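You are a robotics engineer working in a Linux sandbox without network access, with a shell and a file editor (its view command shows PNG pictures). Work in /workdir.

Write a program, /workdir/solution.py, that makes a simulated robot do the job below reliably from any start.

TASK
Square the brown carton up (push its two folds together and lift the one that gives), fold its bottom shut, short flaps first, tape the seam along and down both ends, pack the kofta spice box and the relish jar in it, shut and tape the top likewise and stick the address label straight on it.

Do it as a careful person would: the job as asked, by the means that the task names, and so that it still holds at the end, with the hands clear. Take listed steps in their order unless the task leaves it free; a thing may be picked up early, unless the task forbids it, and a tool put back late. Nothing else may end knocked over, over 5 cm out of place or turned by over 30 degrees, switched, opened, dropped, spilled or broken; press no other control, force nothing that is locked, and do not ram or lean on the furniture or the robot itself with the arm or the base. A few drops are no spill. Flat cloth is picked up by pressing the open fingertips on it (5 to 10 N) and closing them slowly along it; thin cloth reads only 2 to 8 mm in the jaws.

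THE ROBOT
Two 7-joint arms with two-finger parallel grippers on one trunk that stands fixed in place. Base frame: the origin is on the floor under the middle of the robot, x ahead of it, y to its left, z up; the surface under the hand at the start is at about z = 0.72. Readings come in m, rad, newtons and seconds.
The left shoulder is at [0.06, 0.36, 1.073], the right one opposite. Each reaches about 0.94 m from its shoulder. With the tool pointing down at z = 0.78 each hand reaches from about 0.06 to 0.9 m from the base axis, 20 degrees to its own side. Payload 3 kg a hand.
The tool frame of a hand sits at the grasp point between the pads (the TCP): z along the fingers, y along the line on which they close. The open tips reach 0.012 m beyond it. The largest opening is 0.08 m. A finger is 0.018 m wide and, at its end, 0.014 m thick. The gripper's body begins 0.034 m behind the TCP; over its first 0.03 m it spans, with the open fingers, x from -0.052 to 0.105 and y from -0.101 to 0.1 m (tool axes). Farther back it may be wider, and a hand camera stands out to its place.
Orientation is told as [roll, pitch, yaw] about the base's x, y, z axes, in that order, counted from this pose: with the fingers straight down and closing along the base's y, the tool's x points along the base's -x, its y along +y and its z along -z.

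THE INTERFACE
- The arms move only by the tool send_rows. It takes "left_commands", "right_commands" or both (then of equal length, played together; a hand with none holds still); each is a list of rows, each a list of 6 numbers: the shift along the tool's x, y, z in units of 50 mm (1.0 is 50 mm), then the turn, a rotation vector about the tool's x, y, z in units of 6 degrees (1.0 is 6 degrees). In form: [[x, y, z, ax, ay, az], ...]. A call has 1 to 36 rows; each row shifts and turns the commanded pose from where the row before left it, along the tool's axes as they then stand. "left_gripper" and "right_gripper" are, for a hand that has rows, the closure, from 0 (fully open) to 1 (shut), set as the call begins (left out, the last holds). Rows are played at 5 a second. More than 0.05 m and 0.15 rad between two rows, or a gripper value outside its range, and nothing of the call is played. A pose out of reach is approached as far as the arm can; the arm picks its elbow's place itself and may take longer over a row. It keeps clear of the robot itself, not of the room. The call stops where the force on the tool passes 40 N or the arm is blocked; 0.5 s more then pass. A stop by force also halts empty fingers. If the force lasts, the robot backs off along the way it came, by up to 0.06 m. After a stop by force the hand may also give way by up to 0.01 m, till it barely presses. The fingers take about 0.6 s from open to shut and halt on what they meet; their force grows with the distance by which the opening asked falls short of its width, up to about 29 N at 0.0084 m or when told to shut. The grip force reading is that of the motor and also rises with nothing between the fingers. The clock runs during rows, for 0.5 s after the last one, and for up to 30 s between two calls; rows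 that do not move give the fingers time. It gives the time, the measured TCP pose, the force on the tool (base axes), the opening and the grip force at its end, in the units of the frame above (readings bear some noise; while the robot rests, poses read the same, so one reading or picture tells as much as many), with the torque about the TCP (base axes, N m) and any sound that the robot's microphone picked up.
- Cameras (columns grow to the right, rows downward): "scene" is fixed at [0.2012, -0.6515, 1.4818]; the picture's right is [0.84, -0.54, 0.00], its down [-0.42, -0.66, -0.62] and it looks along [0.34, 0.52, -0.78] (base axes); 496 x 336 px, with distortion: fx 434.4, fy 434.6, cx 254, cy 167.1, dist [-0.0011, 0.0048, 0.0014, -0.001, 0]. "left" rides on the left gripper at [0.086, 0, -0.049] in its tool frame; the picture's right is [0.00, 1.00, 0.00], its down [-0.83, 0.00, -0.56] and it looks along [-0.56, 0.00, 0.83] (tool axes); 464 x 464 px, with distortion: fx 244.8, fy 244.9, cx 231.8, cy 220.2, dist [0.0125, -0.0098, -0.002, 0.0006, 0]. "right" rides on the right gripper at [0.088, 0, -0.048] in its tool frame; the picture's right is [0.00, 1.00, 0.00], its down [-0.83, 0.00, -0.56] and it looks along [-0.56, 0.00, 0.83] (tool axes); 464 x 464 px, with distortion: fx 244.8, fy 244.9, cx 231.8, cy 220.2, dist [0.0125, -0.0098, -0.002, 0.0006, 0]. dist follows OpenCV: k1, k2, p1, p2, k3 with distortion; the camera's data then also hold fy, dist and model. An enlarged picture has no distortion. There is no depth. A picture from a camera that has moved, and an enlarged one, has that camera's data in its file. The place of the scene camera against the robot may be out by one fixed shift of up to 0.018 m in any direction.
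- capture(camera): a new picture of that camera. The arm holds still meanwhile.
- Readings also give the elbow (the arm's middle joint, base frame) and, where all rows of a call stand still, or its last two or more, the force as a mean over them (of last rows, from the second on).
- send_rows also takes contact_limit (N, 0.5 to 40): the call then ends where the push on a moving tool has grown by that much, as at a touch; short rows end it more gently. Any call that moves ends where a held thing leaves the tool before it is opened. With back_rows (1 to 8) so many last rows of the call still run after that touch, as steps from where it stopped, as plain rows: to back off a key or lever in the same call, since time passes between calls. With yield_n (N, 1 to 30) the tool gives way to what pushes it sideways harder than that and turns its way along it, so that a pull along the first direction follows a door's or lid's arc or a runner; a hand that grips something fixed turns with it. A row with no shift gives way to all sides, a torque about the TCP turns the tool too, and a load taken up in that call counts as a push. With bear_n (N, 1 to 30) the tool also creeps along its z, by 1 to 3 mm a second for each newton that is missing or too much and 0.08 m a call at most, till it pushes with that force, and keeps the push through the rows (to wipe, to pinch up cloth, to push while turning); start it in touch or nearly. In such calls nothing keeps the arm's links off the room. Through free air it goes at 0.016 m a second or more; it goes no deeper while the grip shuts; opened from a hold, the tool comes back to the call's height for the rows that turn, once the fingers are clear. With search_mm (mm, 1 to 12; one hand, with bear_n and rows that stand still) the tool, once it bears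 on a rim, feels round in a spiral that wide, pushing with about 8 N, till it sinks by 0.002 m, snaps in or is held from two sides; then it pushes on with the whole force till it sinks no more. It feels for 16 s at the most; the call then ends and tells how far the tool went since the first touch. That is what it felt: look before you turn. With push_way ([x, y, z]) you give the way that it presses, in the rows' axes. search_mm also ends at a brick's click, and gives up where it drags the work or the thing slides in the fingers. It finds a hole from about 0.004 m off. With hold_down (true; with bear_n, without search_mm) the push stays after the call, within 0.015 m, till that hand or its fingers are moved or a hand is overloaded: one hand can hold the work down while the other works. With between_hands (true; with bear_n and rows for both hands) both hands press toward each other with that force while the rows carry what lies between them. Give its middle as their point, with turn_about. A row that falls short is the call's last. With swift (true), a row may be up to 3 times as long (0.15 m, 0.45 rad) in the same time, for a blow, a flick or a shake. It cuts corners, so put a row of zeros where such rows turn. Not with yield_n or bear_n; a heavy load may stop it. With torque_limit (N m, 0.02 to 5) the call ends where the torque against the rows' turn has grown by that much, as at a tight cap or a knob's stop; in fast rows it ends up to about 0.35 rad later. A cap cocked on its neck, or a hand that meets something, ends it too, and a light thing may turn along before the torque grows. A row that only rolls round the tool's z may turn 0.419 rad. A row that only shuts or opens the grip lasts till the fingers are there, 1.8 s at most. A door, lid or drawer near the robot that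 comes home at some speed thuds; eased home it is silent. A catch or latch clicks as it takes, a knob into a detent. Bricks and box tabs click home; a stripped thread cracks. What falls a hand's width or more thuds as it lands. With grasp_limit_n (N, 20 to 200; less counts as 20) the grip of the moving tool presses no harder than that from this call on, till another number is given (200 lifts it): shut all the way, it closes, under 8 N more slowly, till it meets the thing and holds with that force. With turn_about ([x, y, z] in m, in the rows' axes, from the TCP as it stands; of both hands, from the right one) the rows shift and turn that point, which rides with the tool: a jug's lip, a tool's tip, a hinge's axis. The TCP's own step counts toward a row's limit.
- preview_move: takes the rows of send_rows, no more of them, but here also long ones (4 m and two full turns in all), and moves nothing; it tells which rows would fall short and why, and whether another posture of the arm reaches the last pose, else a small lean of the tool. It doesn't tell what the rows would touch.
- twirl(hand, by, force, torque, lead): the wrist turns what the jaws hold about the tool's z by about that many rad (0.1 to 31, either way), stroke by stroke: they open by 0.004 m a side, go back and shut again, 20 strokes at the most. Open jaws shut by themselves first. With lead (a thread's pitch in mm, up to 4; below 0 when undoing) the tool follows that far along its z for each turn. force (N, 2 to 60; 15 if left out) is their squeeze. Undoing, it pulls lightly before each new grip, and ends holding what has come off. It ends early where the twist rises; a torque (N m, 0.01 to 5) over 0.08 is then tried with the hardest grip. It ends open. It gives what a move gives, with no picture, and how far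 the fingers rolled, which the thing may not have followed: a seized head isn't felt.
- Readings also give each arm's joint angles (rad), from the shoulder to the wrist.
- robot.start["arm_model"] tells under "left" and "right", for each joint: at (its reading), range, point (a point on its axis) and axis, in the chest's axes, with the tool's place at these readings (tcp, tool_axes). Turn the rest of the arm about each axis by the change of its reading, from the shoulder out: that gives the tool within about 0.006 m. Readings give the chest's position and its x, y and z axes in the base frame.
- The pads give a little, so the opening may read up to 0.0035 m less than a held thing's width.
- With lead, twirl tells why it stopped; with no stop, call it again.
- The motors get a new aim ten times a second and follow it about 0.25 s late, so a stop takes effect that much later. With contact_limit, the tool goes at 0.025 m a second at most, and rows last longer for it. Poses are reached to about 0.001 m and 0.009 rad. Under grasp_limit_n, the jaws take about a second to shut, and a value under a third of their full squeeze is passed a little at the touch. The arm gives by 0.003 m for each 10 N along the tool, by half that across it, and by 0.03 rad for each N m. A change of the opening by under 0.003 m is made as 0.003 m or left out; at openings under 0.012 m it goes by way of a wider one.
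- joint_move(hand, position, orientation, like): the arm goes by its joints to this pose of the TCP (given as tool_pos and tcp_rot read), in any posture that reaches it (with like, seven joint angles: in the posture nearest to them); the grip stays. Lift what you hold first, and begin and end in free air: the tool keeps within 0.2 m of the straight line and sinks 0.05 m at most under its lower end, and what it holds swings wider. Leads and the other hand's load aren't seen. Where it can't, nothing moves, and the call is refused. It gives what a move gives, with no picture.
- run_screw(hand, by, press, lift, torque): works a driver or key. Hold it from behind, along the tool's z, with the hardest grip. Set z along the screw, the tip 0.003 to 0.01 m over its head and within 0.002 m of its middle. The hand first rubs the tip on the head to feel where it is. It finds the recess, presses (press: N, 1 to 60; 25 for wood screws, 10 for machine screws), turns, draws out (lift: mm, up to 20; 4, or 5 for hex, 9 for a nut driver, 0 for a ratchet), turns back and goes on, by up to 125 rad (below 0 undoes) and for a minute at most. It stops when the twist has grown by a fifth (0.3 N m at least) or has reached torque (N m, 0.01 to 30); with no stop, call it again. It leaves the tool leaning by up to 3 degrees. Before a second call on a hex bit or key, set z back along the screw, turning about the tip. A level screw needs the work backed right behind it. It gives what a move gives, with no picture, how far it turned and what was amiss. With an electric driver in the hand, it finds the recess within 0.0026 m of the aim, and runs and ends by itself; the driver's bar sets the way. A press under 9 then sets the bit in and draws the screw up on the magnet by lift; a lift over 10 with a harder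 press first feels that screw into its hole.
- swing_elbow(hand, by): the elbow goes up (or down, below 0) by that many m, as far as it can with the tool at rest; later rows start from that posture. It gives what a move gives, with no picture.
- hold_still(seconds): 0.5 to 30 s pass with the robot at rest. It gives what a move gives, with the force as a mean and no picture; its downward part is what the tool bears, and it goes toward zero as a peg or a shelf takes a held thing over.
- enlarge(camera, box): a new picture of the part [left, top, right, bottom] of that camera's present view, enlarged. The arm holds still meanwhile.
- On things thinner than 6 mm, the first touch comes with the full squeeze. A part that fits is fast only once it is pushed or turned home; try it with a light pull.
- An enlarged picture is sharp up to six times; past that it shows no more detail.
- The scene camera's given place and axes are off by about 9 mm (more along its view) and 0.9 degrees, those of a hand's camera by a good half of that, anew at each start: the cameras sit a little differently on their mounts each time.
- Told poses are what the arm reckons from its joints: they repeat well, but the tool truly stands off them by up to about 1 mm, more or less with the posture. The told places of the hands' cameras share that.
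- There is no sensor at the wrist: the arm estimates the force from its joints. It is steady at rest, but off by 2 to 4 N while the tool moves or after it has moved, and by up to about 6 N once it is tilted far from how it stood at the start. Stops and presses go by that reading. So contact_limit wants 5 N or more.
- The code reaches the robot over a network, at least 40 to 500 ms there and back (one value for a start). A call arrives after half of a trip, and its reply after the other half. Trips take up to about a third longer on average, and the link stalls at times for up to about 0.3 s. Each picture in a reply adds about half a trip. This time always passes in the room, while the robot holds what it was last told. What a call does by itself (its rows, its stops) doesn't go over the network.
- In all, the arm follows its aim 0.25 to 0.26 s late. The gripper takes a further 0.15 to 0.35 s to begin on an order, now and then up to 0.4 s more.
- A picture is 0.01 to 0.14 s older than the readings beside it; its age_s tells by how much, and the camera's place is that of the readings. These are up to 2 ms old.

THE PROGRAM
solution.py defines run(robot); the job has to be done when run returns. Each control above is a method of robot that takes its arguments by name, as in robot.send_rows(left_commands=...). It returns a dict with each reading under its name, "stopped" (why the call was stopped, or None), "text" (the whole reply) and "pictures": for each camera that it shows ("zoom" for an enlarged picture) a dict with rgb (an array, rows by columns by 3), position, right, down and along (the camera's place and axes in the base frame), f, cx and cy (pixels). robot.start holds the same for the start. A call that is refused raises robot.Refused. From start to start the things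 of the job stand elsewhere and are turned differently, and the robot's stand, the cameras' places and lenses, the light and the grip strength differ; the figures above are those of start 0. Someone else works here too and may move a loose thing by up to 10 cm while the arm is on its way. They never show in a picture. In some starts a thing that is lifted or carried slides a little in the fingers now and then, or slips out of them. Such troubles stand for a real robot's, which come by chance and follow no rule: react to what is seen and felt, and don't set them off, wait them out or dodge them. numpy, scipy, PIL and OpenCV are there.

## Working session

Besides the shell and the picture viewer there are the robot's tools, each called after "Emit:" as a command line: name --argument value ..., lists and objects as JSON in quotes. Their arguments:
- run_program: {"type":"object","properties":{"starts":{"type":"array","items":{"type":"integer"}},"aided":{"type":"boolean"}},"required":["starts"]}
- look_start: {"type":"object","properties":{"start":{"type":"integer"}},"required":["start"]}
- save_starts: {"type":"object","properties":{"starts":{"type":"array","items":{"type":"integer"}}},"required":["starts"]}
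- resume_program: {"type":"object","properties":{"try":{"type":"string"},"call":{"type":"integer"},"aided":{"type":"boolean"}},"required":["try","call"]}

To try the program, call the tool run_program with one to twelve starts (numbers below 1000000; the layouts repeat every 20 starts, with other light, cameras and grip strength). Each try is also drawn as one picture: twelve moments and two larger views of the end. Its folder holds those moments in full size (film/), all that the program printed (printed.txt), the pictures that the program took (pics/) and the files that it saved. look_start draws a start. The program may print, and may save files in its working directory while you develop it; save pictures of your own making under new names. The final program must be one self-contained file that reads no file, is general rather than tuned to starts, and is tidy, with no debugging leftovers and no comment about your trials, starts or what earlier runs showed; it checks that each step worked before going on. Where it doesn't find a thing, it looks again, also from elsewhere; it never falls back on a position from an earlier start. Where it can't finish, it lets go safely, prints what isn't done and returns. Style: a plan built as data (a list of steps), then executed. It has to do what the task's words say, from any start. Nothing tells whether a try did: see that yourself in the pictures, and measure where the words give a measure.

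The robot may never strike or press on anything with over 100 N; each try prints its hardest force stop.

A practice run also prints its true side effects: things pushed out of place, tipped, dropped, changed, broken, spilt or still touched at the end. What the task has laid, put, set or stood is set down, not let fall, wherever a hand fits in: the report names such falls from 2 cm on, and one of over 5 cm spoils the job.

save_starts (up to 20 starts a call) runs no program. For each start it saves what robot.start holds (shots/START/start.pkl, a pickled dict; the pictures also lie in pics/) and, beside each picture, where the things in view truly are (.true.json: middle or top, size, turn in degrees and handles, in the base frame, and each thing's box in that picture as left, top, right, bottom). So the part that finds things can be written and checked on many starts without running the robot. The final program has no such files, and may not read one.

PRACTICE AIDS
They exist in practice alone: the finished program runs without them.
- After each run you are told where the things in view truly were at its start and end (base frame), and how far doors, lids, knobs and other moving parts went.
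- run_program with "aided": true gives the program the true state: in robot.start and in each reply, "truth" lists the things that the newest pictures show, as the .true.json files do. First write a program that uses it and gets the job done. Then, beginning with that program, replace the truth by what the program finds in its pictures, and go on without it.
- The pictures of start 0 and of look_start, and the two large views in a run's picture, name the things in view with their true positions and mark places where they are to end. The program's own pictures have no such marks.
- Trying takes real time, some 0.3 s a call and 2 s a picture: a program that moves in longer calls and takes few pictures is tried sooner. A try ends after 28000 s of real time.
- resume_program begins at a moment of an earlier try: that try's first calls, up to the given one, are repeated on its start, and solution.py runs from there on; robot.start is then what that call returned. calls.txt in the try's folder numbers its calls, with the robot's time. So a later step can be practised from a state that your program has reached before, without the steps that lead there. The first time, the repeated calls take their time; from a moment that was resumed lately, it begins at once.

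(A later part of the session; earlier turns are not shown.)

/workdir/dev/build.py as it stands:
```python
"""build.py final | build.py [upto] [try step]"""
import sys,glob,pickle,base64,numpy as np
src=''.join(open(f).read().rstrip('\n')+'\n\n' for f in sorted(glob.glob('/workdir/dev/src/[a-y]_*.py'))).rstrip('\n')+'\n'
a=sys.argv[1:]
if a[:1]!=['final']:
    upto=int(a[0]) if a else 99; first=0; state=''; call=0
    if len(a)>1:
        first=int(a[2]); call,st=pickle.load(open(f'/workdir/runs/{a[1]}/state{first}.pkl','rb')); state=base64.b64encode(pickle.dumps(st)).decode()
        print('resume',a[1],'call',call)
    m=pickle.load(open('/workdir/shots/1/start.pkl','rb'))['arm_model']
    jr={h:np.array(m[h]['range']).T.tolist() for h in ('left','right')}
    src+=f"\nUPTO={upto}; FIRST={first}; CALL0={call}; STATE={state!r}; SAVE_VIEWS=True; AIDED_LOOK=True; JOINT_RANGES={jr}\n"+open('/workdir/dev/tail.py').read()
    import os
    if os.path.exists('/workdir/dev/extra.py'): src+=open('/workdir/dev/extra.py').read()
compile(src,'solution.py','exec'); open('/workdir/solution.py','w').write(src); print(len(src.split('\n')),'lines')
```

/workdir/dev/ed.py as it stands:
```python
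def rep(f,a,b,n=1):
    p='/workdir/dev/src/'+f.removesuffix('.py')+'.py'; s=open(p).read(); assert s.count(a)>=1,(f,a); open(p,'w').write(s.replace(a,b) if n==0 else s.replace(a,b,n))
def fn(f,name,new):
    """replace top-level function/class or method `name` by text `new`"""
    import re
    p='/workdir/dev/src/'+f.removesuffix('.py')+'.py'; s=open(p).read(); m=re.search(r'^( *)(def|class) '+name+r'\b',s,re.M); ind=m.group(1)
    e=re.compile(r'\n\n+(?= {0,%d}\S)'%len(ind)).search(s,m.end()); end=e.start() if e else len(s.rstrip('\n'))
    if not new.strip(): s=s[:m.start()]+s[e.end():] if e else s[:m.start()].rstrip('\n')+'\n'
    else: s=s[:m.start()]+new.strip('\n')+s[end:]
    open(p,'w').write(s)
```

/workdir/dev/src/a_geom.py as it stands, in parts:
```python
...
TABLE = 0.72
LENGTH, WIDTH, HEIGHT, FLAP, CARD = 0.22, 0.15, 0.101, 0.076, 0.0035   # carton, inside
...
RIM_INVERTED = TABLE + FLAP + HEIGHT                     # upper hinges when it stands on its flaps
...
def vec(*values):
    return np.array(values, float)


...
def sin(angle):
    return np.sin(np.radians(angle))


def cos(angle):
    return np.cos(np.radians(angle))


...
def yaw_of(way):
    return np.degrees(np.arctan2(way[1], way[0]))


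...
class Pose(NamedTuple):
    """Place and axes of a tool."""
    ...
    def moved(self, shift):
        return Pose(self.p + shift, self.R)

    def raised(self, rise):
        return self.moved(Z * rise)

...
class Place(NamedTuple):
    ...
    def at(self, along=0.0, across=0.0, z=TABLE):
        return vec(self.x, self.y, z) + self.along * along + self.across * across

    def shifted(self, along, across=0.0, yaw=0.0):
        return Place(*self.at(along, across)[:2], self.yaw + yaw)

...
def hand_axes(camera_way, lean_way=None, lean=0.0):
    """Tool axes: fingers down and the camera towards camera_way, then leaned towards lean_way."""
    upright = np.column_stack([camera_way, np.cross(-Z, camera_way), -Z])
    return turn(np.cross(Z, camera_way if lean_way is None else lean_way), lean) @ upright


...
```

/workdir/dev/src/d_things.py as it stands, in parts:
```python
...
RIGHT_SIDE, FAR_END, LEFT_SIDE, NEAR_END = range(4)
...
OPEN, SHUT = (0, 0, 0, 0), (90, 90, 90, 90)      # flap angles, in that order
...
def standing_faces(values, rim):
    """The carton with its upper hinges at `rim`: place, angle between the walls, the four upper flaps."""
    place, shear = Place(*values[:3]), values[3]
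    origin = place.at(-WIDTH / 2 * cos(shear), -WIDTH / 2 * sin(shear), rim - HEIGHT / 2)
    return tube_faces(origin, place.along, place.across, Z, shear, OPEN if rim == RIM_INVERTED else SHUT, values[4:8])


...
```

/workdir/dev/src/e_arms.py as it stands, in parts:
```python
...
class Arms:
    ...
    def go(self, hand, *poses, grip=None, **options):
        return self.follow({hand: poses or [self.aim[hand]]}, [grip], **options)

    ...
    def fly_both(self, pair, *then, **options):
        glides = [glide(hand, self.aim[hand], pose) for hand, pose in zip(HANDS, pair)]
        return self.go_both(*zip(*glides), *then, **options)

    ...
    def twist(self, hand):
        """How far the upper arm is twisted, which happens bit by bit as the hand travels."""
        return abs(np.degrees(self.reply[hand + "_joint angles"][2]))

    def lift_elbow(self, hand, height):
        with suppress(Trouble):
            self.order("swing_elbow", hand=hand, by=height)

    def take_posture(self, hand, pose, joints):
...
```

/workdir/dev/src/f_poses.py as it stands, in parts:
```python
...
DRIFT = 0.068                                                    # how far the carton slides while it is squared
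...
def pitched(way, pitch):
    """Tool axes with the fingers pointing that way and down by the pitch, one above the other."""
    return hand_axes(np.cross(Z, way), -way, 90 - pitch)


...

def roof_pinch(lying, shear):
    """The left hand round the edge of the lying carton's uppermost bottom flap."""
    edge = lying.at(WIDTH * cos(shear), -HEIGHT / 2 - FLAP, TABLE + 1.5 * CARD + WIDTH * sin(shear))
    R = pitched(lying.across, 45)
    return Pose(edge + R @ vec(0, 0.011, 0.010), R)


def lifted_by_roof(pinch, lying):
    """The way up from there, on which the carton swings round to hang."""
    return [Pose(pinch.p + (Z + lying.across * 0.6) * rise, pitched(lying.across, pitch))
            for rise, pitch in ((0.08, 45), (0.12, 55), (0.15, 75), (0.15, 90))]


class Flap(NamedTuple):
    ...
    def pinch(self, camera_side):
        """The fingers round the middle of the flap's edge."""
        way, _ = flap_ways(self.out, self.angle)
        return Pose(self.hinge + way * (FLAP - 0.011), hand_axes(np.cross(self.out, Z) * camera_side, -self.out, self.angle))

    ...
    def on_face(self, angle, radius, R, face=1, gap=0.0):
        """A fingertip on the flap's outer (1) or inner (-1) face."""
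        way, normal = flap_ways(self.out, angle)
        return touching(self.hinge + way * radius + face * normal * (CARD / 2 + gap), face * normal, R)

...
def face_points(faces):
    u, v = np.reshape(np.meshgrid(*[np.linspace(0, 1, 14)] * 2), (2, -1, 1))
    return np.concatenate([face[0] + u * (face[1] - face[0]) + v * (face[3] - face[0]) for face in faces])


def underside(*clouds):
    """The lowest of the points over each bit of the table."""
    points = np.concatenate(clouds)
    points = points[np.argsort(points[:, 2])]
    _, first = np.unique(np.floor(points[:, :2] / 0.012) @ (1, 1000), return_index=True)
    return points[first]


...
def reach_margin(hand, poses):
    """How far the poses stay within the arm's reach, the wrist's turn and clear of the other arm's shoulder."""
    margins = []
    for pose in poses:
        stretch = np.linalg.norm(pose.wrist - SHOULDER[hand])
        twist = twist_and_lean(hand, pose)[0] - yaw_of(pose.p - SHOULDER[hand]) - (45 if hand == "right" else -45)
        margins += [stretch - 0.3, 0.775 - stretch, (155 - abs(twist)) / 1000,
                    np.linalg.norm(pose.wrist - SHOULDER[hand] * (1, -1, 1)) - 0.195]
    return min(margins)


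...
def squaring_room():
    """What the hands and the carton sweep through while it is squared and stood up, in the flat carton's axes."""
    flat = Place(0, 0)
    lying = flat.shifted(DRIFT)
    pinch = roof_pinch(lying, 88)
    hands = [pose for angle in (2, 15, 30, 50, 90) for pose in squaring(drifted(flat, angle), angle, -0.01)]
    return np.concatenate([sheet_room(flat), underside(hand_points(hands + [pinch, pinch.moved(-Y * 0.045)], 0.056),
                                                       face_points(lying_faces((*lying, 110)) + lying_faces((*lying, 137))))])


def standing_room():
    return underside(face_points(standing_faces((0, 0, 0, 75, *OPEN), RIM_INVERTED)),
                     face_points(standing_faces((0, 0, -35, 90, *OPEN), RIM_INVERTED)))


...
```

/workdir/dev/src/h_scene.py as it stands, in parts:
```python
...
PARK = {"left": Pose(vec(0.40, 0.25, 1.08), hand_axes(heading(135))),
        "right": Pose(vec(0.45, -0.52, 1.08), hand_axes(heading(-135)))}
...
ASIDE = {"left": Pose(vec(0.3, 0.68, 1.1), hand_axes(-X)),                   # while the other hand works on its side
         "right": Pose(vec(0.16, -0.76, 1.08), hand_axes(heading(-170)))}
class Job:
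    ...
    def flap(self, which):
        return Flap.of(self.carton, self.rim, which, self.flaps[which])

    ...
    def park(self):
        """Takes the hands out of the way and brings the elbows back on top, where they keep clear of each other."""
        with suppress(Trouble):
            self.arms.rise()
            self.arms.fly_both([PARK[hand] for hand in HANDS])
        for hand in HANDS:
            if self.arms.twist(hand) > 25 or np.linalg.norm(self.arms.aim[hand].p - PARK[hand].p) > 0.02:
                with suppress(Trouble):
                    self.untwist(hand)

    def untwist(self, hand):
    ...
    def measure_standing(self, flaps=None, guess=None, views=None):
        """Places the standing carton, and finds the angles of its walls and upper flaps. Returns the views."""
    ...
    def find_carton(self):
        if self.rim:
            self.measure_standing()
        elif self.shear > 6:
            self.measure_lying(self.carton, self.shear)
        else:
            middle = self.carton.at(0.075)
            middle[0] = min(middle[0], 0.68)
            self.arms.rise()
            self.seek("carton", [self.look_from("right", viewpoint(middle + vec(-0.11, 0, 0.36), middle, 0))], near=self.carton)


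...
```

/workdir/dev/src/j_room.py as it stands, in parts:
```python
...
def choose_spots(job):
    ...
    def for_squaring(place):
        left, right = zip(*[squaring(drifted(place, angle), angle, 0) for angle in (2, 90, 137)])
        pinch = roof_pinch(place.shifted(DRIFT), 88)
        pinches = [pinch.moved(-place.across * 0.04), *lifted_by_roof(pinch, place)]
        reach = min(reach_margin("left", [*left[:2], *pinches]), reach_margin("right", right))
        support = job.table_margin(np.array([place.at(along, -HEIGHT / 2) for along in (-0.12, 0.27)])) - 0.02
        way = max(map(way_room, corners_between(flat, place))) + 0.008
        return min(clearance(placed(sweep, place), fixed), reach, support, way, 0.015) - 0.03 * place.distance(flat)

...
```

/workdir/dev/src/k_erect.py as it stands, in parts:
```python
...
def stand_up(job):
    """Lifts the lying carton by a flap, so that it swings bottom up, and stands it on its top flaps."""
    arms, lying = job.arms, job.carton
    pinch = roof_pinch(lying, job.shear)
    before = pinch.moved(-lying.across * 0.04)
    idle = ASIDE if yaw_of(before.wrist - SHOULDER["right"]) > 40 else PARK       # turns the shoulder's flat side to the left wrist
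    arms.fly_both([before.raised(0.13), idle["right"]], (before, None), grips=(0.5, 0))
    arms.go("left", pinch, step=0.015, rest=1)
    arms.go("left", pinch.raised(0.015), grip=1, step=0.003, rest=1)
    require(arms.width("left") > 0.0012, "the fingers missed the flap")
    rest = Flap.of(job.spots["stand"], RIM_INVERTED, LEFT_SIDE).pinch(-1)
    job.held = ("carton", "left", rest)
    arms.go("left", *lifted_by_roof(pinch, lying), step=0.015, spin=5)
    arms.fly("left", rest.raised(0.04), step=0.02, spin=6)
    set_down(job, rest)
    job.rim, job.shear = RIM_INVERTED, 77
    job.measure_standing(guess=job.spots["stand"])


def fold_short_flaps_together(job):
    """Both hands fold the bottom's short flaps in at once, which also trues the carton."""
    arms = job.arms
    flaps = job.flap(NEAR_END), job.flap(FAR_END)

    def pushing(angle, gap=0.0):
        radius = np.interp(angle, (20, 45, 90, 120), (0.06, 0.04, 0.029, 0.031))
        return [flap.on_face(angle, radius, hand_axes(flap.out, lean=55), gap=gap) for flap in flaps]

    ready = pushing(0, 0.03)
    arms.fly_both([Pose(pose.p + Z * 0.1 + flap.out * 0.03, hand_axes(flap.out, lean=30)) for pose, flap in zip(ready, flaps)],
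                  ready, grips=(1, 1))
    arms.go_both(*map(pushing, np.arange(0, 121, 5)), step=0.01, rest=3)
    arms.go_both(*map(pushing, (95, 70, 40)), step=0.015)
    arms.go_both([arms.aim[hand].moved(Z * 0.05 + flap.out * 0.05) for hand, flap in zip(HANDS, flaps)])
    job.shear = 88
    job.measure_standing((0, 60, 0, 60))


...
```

```bash
cd /workdir/dev && python - <<'E'
from ed import *
rep('k_erect','''    flaps = job.flap(NEAR_END), job.flap(FAR_END)

    def pushing(angle, gap=0.0):
        radius = np.interp(angle, (20, 45, 90, 120), (0.06, 0.04, 0.029, 0.031))
        return [flap.on_face(angle, radius, hand_axes(flap.out, lean=55), gap=gap) for flap in flaps]
''','''    flaps = job.flap(NEAR_END), job.flap(FAR_END)
    aside = min(0.08 * cos(job.shear), 0.04)                     # towards the blunt corners, lest the fingers slip on the skew

    def pushing(angle, gap=0.0):
        radius = np.interp(angle, (20, 45, 90, 120), (0.06, 0.04, 0.029, 0.031))
        return [flap.on_face(angle, radius, hand_axes(flap.out, lean=55), gap=gap).moved(np.cross(flap.out, Z) * aside) for flap in flaps]
''')
# stand-up approach
fn('f_poses','roof_pinch','''def roof_pinch(lying, shear, pitch=48):
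    """The left hand round the edge of the lying carton's uppermost bottom flap."""
    edge = lying.at(WIDTH * cos(shear), -HEIGHT / 2 - FLAP, TABLE + 1.5 * CARD + WIDTH * sin(shear))
    R = pitched(lying.across, pitch)
    return Pose(edge + R @ vec(0, 0.011, 0.010), R)


def down_to_roof(lying, shear):
    """The way there, steep at first to keep the wrist off the right shoulder."""
    return [roof_pinch(lying, shear, pitch).moved(Z * up - lying.across * back)
            for pitch, up, back in ((72, 0.13, 0.02), (64, 0.03, 0.016), (54, 0.006, 0.012), (48, 0, 0))]
''')
rep('f_poses','((0.08, 45), (0.12, 55)','((0.08, 48), (0.12, 55)')
rep('f_poses','''    pinch = roof_pinch(lying, 88)
    hands =''','''    hands =''')
rep('f_poses','hands + [pinch, pinch.moved(-Y * 0.045)], 0.056','hands + down_to_roof(lying, 88), 0.056')
rep('f_poses','''    return underside(face_points(standing_faces((0, 0, 0, 75, *OPEN), RIM_INVERTED)),
                     face_points(standing_faces((0, 0, -35, 90, *OPEN), RIM_INVERTED)))''','''    """The same while it is stood down, hanging askew, and turned."""
    return underside(*[face_points(standing_faces((*place, *OPEN), RIM_INVERTED))
                       for place in ((0, 0, 0, 75), (0, 0.04, 0, 75), (0, 0, -35, 90))])''')
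rep('j_room','''        pinch = roof_pinch(place.shifted(DRIFT), 88)
        pinches = [pinch.moved(-place.across * 0.04), *lifted_by_roof(pinch, place)]
''','''        pinches = down_to_roof(place.shifted(DRIFT), 88)
        pinches += lifted_by_roof(pinches[-1], place)
''')
rep('k_erect','''    pinch = roof_pinch(lying, job.shear)
    before = pinch.moved(-lying.across * 0.04)
    idle = ASIDE if yaw_of(before.wrist''','''    above, *approach, pinch = down_to_roof(lying, job.shear)
    idle = ASIDE if yaw_of(pinch.wrist''')
rep('k_erect','''    arms.fly_both([before.raised(0.13), idle["right"]], (before, None), grips=(0.5, 0))
    arms.go("left", pinch, step=0.015, rest=1)
''','''    arms.fly_both([above, idle["right"]], grips=(0.5, 0))
    arms.go("left", *approach, pinch, step=0.02, spin=4, rest=1)
''')
rep('f_poses','(1, -1, 1)) - 0.195','(1, -1, 1)) - 0.2')
# resync after trouble
rep('h_scene','''        """Takes the hands out of the way and brings the elbows back on top, where they keep clear of each other."""''','''        """Takes the hands out of the way, true to their aim and with the elbows on top, where they keep clear of each other."""''')
rep('h_scene','''            if self.arms.twist(hand) > 25 or np.linalg.norm(self.arms.aim[hand].p - PARK[hand].p) > 0.02:
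                with suppress(Trouble):
                    self.untwist(hand)
''','''            with suppress(Trouble):
                self.untwist(hand)
''')
rep('h_scene','''        if self.rim:
            self.measure_standing()
''','''        if self.rim:
            self.measure_standing(SHUT if self.rim in self.seen_done else None)
''')
E
cat dry.py | head -90; cat lays.py; ls /workdir/runs/091_start58/state5*
```

```text
"""dry run on known layouts: no physics, no pictures; reports joint limits and clearances. dry.py layouts..."""
from lays import *
import kin, traceback
ARM={h:kin.Arm(h) for h in HANDS}
class Mock:
    class Refused(Exception): pass
    def __init__(s,k):
        s.start=pickle.load(open(f'/workdir/shots/{k}/start.pkl','rb')); s.o=dict(s.start); s.q={h:vec(*s.start[h+'_joint angles']) for h in HANDS}
        s.P={h:Pose(vec(*s.start[h+'_tool_pos']),Rotation.from_euler('xyz',s.start[h+'_tcp_rot']).as_matrix()@FINGERS_DOWN) for h in HANDS}; s.t=0; s.bad={}; s.n=0
    def flag(s,kind,val):
        f=sys._getframe(2)
        while f.f_code.co_name in ('order','follow','go','go_both','fly','fly_both','rise','look_from','roll'): f=f.f_back
        key=(s.step,f'{f.f_code.co_name}:{f.f_lineno}',kind); s.bad[key]=min(s.bad.get(key,9),val)
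    def swing_elbow(s,**kw): return dict(s.o,stopped=None,text='')
    def send_rows(s,**kw):
        hs=[h for h in HANDS if h+'_commands' in kw]; s.n+=1; s.t+=.8
        for h in hs:
            g=kw.get(h+'_gripper')
            if g is not None:
                w=0.08*(1-g); J=s.job
                if g==1 and J.held and J.held[1]==h: w=THICKNESS.get(J.held[0],.003)
                elif g==1: w=.003
                s.o[h+'_width']=w
        rows=list(zip(*[kw[h+'_commands'] for h in hs]))
        for i,rr in enumerate(rows):
            s.t+=.2
            for h,r in zip(hs,rr):
                r=vec(*r); assert np.linalg.norm(r[:3])<=1 and np.linalg.norm(r[3:])*6<8.59
                p,R=s.P[h]; s.P[h]=Pose(p+R@r[:3]*.05,R@Rotation.from_rotvec(r[3:]*6,degrees=True).as_matrix())
            if not KIN: continue
            for h in hs:
                p,R=s.P[h]; last=s.__dict__.setdefault('last',{}).get(h)
                if last is not None and i<len(rows)-1 and np.linalg.norm(last.p-p)<.025 and np.abs(last.R-R).max()<.1: continue
                s.last[h]=s.P[h]; a=ARM[h]; q,e1,e2=a.ik(s.q[h],p,R,8); 
                if e1>.002: q,e1,e2=a.ik(q,p,R,20)
                if e1>.002:
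                    for q1 in (s.q[h],a.q0):
                        q2=a.ik(q1,p,R,60)
                        if q2[1]<e1-.001: q,e1,e2=q2
                        if e1<.002: break
                if e1<.002 and q[3]>.35: s.q[h]=q
                m=np.minimum(q-a.lo,a.hi-q)
                if e1+e2*.002>.003: s.flag(h[0]+'REACH'+f'j{m.argmin()+1}',-e1-e2*.002)
                elif m.min()<.08: s.flag(h[0]+f'j{m.argmin()+1}',m.min())
                pts=hand_points([s.P[h]],round(s.o[h+'_width'],2))
                if h=='right' and s.job.held and s.job.held[0]=='gun':
                    gp=np.concatenate([b.points() for b in gun_blocks(s.P[h])]); pts=np.concatenate([pts,gp])
                    if sys._getframe(3).f_back.f_code.co_name!='roll' and clearance(pts,[Block.standing(s.job.carton,(-END,END),(-SIDE,SIDE),(0,s.job.rim-TABLE+.005))])<.008: s.flag('gun-carton',clearance(pts,s.job.shapes['carton']))
                o=[x for x in HANDS if x!=h][0]
                for name,sh in s.job.shapes.items():
                    if name!='carton' and name not in s.free and not (name in('jar','box','gun') and np.linalg.norm(p[:2]-s.job.places[name][:2])<.06):
                        c=clearance(pts,sh)
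                        if c<.005: s.flag(h[0]+'-'+name,c)
                c=clearance(pts,hand_blocks(s.P[o],s.o[o+'_width']))
                if c<.015: s.flag('hands',c)
                A,B=a.fk(q)[2],ARM[o].fk(s.q[o])[2]
                d=min(np.linalg.norm(u-v) for u in (A[3],A[4],(A[3]+A[4])/2) for v in (B[3],B[4],(B[3]+B[4])/2))
                if d<.215: s.flag('arms',d)
        for h in HANDS: s.o[h+'_tool_pos']=s.P[h].p; s.o[h+'_tcp_rot']=Rotation.from_matrix(s.P[h].R@FINGERS_DOWN).as_euler('xyz')
        return dict(s.o,stopped=None,text='heard: rip, snap')
def _seek(job,name,views=(),near=None,roughly=False): job.note(name,job.places[name]); return job.places[name]
def _ml(job,guess,shear): job.watch(guess.at(z=TABLE+.17)); job.note('carton',guess); job.shear=88
def _ms(job,flaps=None,guess=None,views=None):
    flaps=job.flaps=job.flaps if flaps is None else flaps; p=guess or job.carton; job.watch(p.at(z=job.rim)); half=SIDE+FLAP*sin(max(0,-min(flaps))); job.note('carton',p,[Block.standing(p,(-END,END),(-half,half),(0,job.rim+FLAP-TABLE))]); return [0]
import lib; lib.handle_in=lambda v: vec(0,0); lib.fit_outline=lambda v,o,g,*a:(vec(*g),1); lib.tape_shows=lambda *a:True; lib.interior=lambda *a:0; lib.changed_area=lambda *a:1
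Job.park=lambda job: None; Job.look=lambda job,hand: type('V',(),dict(white=0,share=lambda *a:0))(); Job.confirm=lambda job,name,hand: None; Job.seek=_seek; Job.measure_lying=_ml; Job.measure_standing=_ms
if os.path.exists('dry_extra.py'): exec(open('dry_extra.py').read())
KIN=sys.argv[1]=='kin'; L=layouts(); ims=[]
for k in (map(int,sys.argv[2:]) if sys.argv[2:] else range(20)):
    r=Mock(k); job=r.job=Job(r); P=dict(L[k]); job.table=P.pop('table'); t0=time.time(); r.step=0; r.free=()
    for n,p in P.items(): job.note(n,p)
    job.arms.fly_both([PARK[h] for h in HANDS]); ex=[]; moves=0; before=dict(job.places)
    for r.step,st in list(enumerate(PLAN))[1:]:
        r.free=('label',) if 'label' in st.name else ()
        try: (r.step in(1,2,18) and st.done(job)) or st.action(job)
        except Exception as e: print('  EXC',st.name,repr(e)); traceback.print_exc(limit=-2); break
        for n in ('jar','box'):
            if job.places[n]!=before[n]: moves+=1; ex.append((block_faces(n,job.places[n]),(0,0,255) if r.step<3 else (200,0,200)))
        before=dict(job.places)
    S_=job.spots; fixed=[b for n in ('label','gun','leaflet') for b in blocks_of(n,P[n])]; w=S_['work']
    print(k,f"slide {S_['square'].distance(P['carton'])*1000:.0f} sq {clearance(placed(squaring_room(),S_['square']),fixed)*1000:.0f} stand {np.round(S_['stand'][:2],2)} work {np.round(w,3)} room {clearance(w.at(z=0)+working_room(w.yaw),fixed)*1000:.0f} reach {reach_margin('right',taping_extremes(w,RIM_INVERTED)+taping_extremes(w,RIM_UPRIGHT))*1000:.0f} moves {moves} pushed {job.carton.distance(w)*1000:.0f} elbow {elbow_room(job.carton)*1000:.0f} t={r.t:.0f}s cpu {time.time()-t0:.0f}",'; '.join(f'{a} {b} {c} {v:.3f}' for (a,b,c),v in r.bad.items() if not (c=='hands' and v>.004 or c=='arms' and v>.195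 or c=='gun-carton' and v>-.005 or c[1]=='j' and v>.03)),flush=True)
    ex+=[(lying_faces(S_['square']),(0,120,0)),(standing_faces((*w,90,*OPEN),RIM_INVERTED),(0,0,0)),(standing_faces((*S_['stand'],90,*OPEN),RIM_INVERTED),(0,160,160))]
    im=paint(L[k],ex); cv2.putText(im,str(k),(5,20),0,.6,(0,0,0)); ims.append(im)
save(ims,5)
from lib import *
import json,os
EDGE={0:(.354,.398),1:(.354,.394),2:(.302,.398),3:(.306,.446),4:(.302,.346),5:(.354,.498),6:(.402,.446),7:(.302,.346),8:(.302,.446),9:(.406,.394),18:(.402,.394)}
def layouts():
    L={}
    for k in range(20):
        T={}
        for f in glob.glob(f'/workdir/shots/{k}/pics/*.true.json'):
            for x in json.load(open(f))['things']: T[x['name']]=x
        if k<10: T.update(pickle.load(open(f'/workdir/runs/052_start{k}/L3.pkl','rb'))[1])
        P={n:true_place(T,n) for n in ('carton','label','gun','leaflet','jar','box')}
        if k in EDGE: P['table']=Place(*EDGE[k])
        for f in sorted([f for f in glob.glob('/workdir/runs/*_start*/state1.pkl') if f[14:17]>='075']):
            if int(f.split('_start')[1].split('/')[0])%20==k:
                for n,v in pickle.load(open(f,'rb'))[1]['places'].items():
                    if P.get(n) is None or n=='leaflet': P[n]=Place(*v[1])
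                P['table']=Place(*pickle.load(open(f,'rb'))[1]['table'][1])
        if k==11 and not P['gun']: P['gun']=Place(.452,-.475,31)
        if k==6 and not P['leaflet']: P['leaflet']=Place(.83,-.25,0)
        P.setdefault('table',None)
        if P['table'] is None: P['table']=Place(round((P['carton'].x-.2)/.05)*.05+(.05 if k==11 else 0),.4)
        if P['gun'] is None: P['gun']=Place(P['carton'].x,-.62,15)
        if P['leaflet'] is None: P['leaflet']=Place(P['carton'].x+.22,-.25,0)
        L[k]=P
    return L
S=290
def px(p): return np.rint(np.stack([(0.55-p[...,1])*S,(1.05-p[...,0])*S],-1)*16).astype(np.int32)
def paint(P,extra=()):
    im=np.full((int(.85*S),int(1.35*S),3),235,np.uint8); t=P['table']
    cv2.fillConvexPoly(im,px(quad(t.at(),t.along*.9,-t.across*1.4)),(190,190,190),shift=4)
    for f in lying_faces(P['carton']): cv2.fillConvexPoly(im,px(f),(190,150,100),shift=4)
    for n,c in (('leaflet',(255,255,255)),('label',(60,60,70)),('gun',(200,40,40)),('jar',(250,220,0)),('box',(230,140,0))):
        for f in block_faces(n,P[n]): cv2.fillConvexPoly(im,px(f),c,shift=4)
    for faces,c in extra:
        for f in faces: cv2.polylines(im,[px(f)],True,c,1,cv2.LINE_AA,4)
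    for x,y in ((.5,0),(.5,-.2),(.5,-.4)): cv2.circle(im,tuple(int(v) for v in px(vec(x,y,0))//16),1,(0,0,255))
    im[0]=0; im[:,0]=0
    return im
if __name__=='__main__':
    ims=[]
    for k,P in layouts().items():
        im=paint(P); cv2.putText(im,str(k),(5,20),0,.6,(0,0,0)); ims.append(im)
    save(ims,5)
/workdir/runs/091_start58/state5.pkl
/workdir/runs/091_start58/state5_105.pkl
/workdir/runs/091_start58/state5_96.pkl
```

```bash
cd /workdir/dev; wc -l src/*; python build.py; cat src/y_plan.py
```

```text
  197 src/a_geom.py
  242 src/c_view.py
  251 src/d_things.py
  128 src/e_arms.py
  246 src/f_poses.py
  167 src/h_scene.py
  172 src/j_room.py
  122 src/k_erect.py
  149 src/m_close.py
  111 src/p_pack.py
  130 src/y_plan.py
 1915 total
2068 lines

# ---------------------------------------------------------------- the plan

class Step(NamedTuple):
    name: str
    action: Callable
    done: Callable          # tells from the latest pictures whether the step has worked
    back: int = 0           # how many earlier steps are checked again before another try
    tries: int = 3


def seen(what):
    return lambda job: what in job.seen_done


def at_spot(job, spot, shift, twist):
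    return job.carton.distance(job.spots[spot]) < shift and abs(job.carton.yaw - job.spots[spot].yaw) < twist


def folded(flaps, least=-90, most=135):
    return lambda job: all(least < job.flaps[which] < most for which in flaps)


def ready_to_shut(job):
    return folded(LONG, -25)(job) and (folded(SHORT, 45)(job) or job.flaps[list(LONG)].max() > 25)


PLAN = [
    Step("look over the table", survey, seen("survey")),
    Step("make room", clear_room, room_is_clear, tries=6),
    Step("lay the flat carton clear", slide_flat, lambda job: job.shear > 6 or at_spot(job, "square", 0.008, 4), 1, 5),
    Step("square the carton up", square_up, lambda job: job.shear > 60, 2, 4),
    Step("stand it bottom up", stand_up, lambda job: job.rim, 1),
    Step("fold the bottom's short flaps", fold_short_flaps_together, folded(SHORT, 50)),
    Step("turn it for taping", turn_to_work, lambda job: at_spot(job, "work", 0.015, 6) or folded(LONG, 20)(job)),
    Step("fold the bottom's long flaps", fold_long_flaps, folded(LONG, 25), 1),
    Step("tape the bottom", tape_seam, seen(RIM_INVERTED), tries=7),
    Step("turn it upright", turn_over, lambda job: job.rim == RIM_UPRIGHT),
    Step("spread the top open", splay_long_flaps, folded(LONG, most=-42)),
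    Step("pack the spice box", partial(pack, name="box", side=1), seen("box"), tries=5),
    Step("pack the relish jar", partial(pack, name="jar", side=-1), seen("jar"), tries=5),
    Step("fold the top's far short flap", partial(fold_short_flap, hand="right", which=FAR_END), folded([FAR_END], 50)),
    Step("fold the top's near short flap", partial(fold_short_flap, hand="left", which=NEAR_END), folded([NEAR_END], 50)),
    Step("raise the top's long flaps", raise_long_flaps, ready_to_shut, 5),
    Step("fold the top's long flaps", fold_long_flaps, folded(LONG, 25), 1),
    Step("tape the top", tape_seam, seen(RIM_UPRIGHT), tries=7),
    Step("make room for labelling", push_ahead, lambda job: elbow_room(job.carton) > 0.23),
    Step("peel the label off", peel_label, lambda job: job.label_in_hand, tries=4),
    Step("lay the label on the lid", lay_label, lambda job: not job.label_in_hand, tries=2),
    Step("press the label on", press_label, seen("label"), tries=2),
]


def put_back(job):
    """Sets down what is still held, where it was to go."""
    arms, (name, hand, rest) = job.arms, job.held
    if arms.width(hand) < 0.0012:
        release(job)
    elif name == "gun" and np.linalg.norm(arms.aim[hand].p - rest.p) > 0.02:
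        lay_gun_back(job, spare=0.09)
    else:
        if arms.aim[hand].p[2] > rest.p[2] + 0.05:
            arms.rise(hand, height=0.98)
            arms.fly(hand, rest.at_height(0.98), step=0.035, spin=6)
        set_down(job, rest)


def let_go(job):
    """Empties the hands, at worst right where they are, and takes them up."""
    arms = job.arms
    for _ in range(3):
        with suppress(Trouble):
            if job.held:
                put_back(job)
    if job.held:
        _, hand, rest = job.held
        with suppress(Trouble):
            arms.go(hand, arms.aim[hand].at_height(rest.p[2]), contact_limit=8)
        release(job)
    for hand in HANDS:
        with suppress(Trouble):
            arms.rise(hand)
    for hand in HANDS:
        with suppress(Trouble):
            if arms.aim[hand].p[2] < 1.0:                 # it couldn't go straight up
                arms.go(hand, arms.aim[hand].moved(heading(yaw_of(PARK[hand].p - arms.aim[hand].p)) * 0.05))
                arms.rise(hand)


def take_stock(job):
    """Lets go, and looks where the carton is now, and whatever else has been in the hands."""
    let_go(job)
    if "survey" in job.seen_done:
        job.park()
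        job.find_carton()
        for name in set(job.places) - set(job.shapes) - job.seen_done:
            if job.inside is None or name == "gun" or not now_inside(job, name):
                job.seek(name)


def perform(job, step):
    try:
        if max(map(job.arms.twist, HANDS)) > 25:
            job.park()
        step.action(job)
    except Trouble as trouble:
        print(f"Trouble on trying to {step.name}: {trouble}")
        try:
            take_stock(job)
        except Trouble:
            take_stock(job)


def run(robot):
    job, number, tried = Job(robot), 0, Counter()
    try:
        while number < len(PLAN):
            step = PLAN[number]
            if step.done(job):
                number += 1
                continue
            tried[number] += 1
            require(tried[number] <= step.tries, "it doesn't work")
            perform(job, step)
            if not step.done(job):
                number -= step.back
        print("The carton is packed, taped and labelled.")
    except Trouble as trouble:
        let_go(job)
        print(f"Stopped, as {trouble}. Not done:", "; ".join(step.name for step in PLAN[number:]))
```

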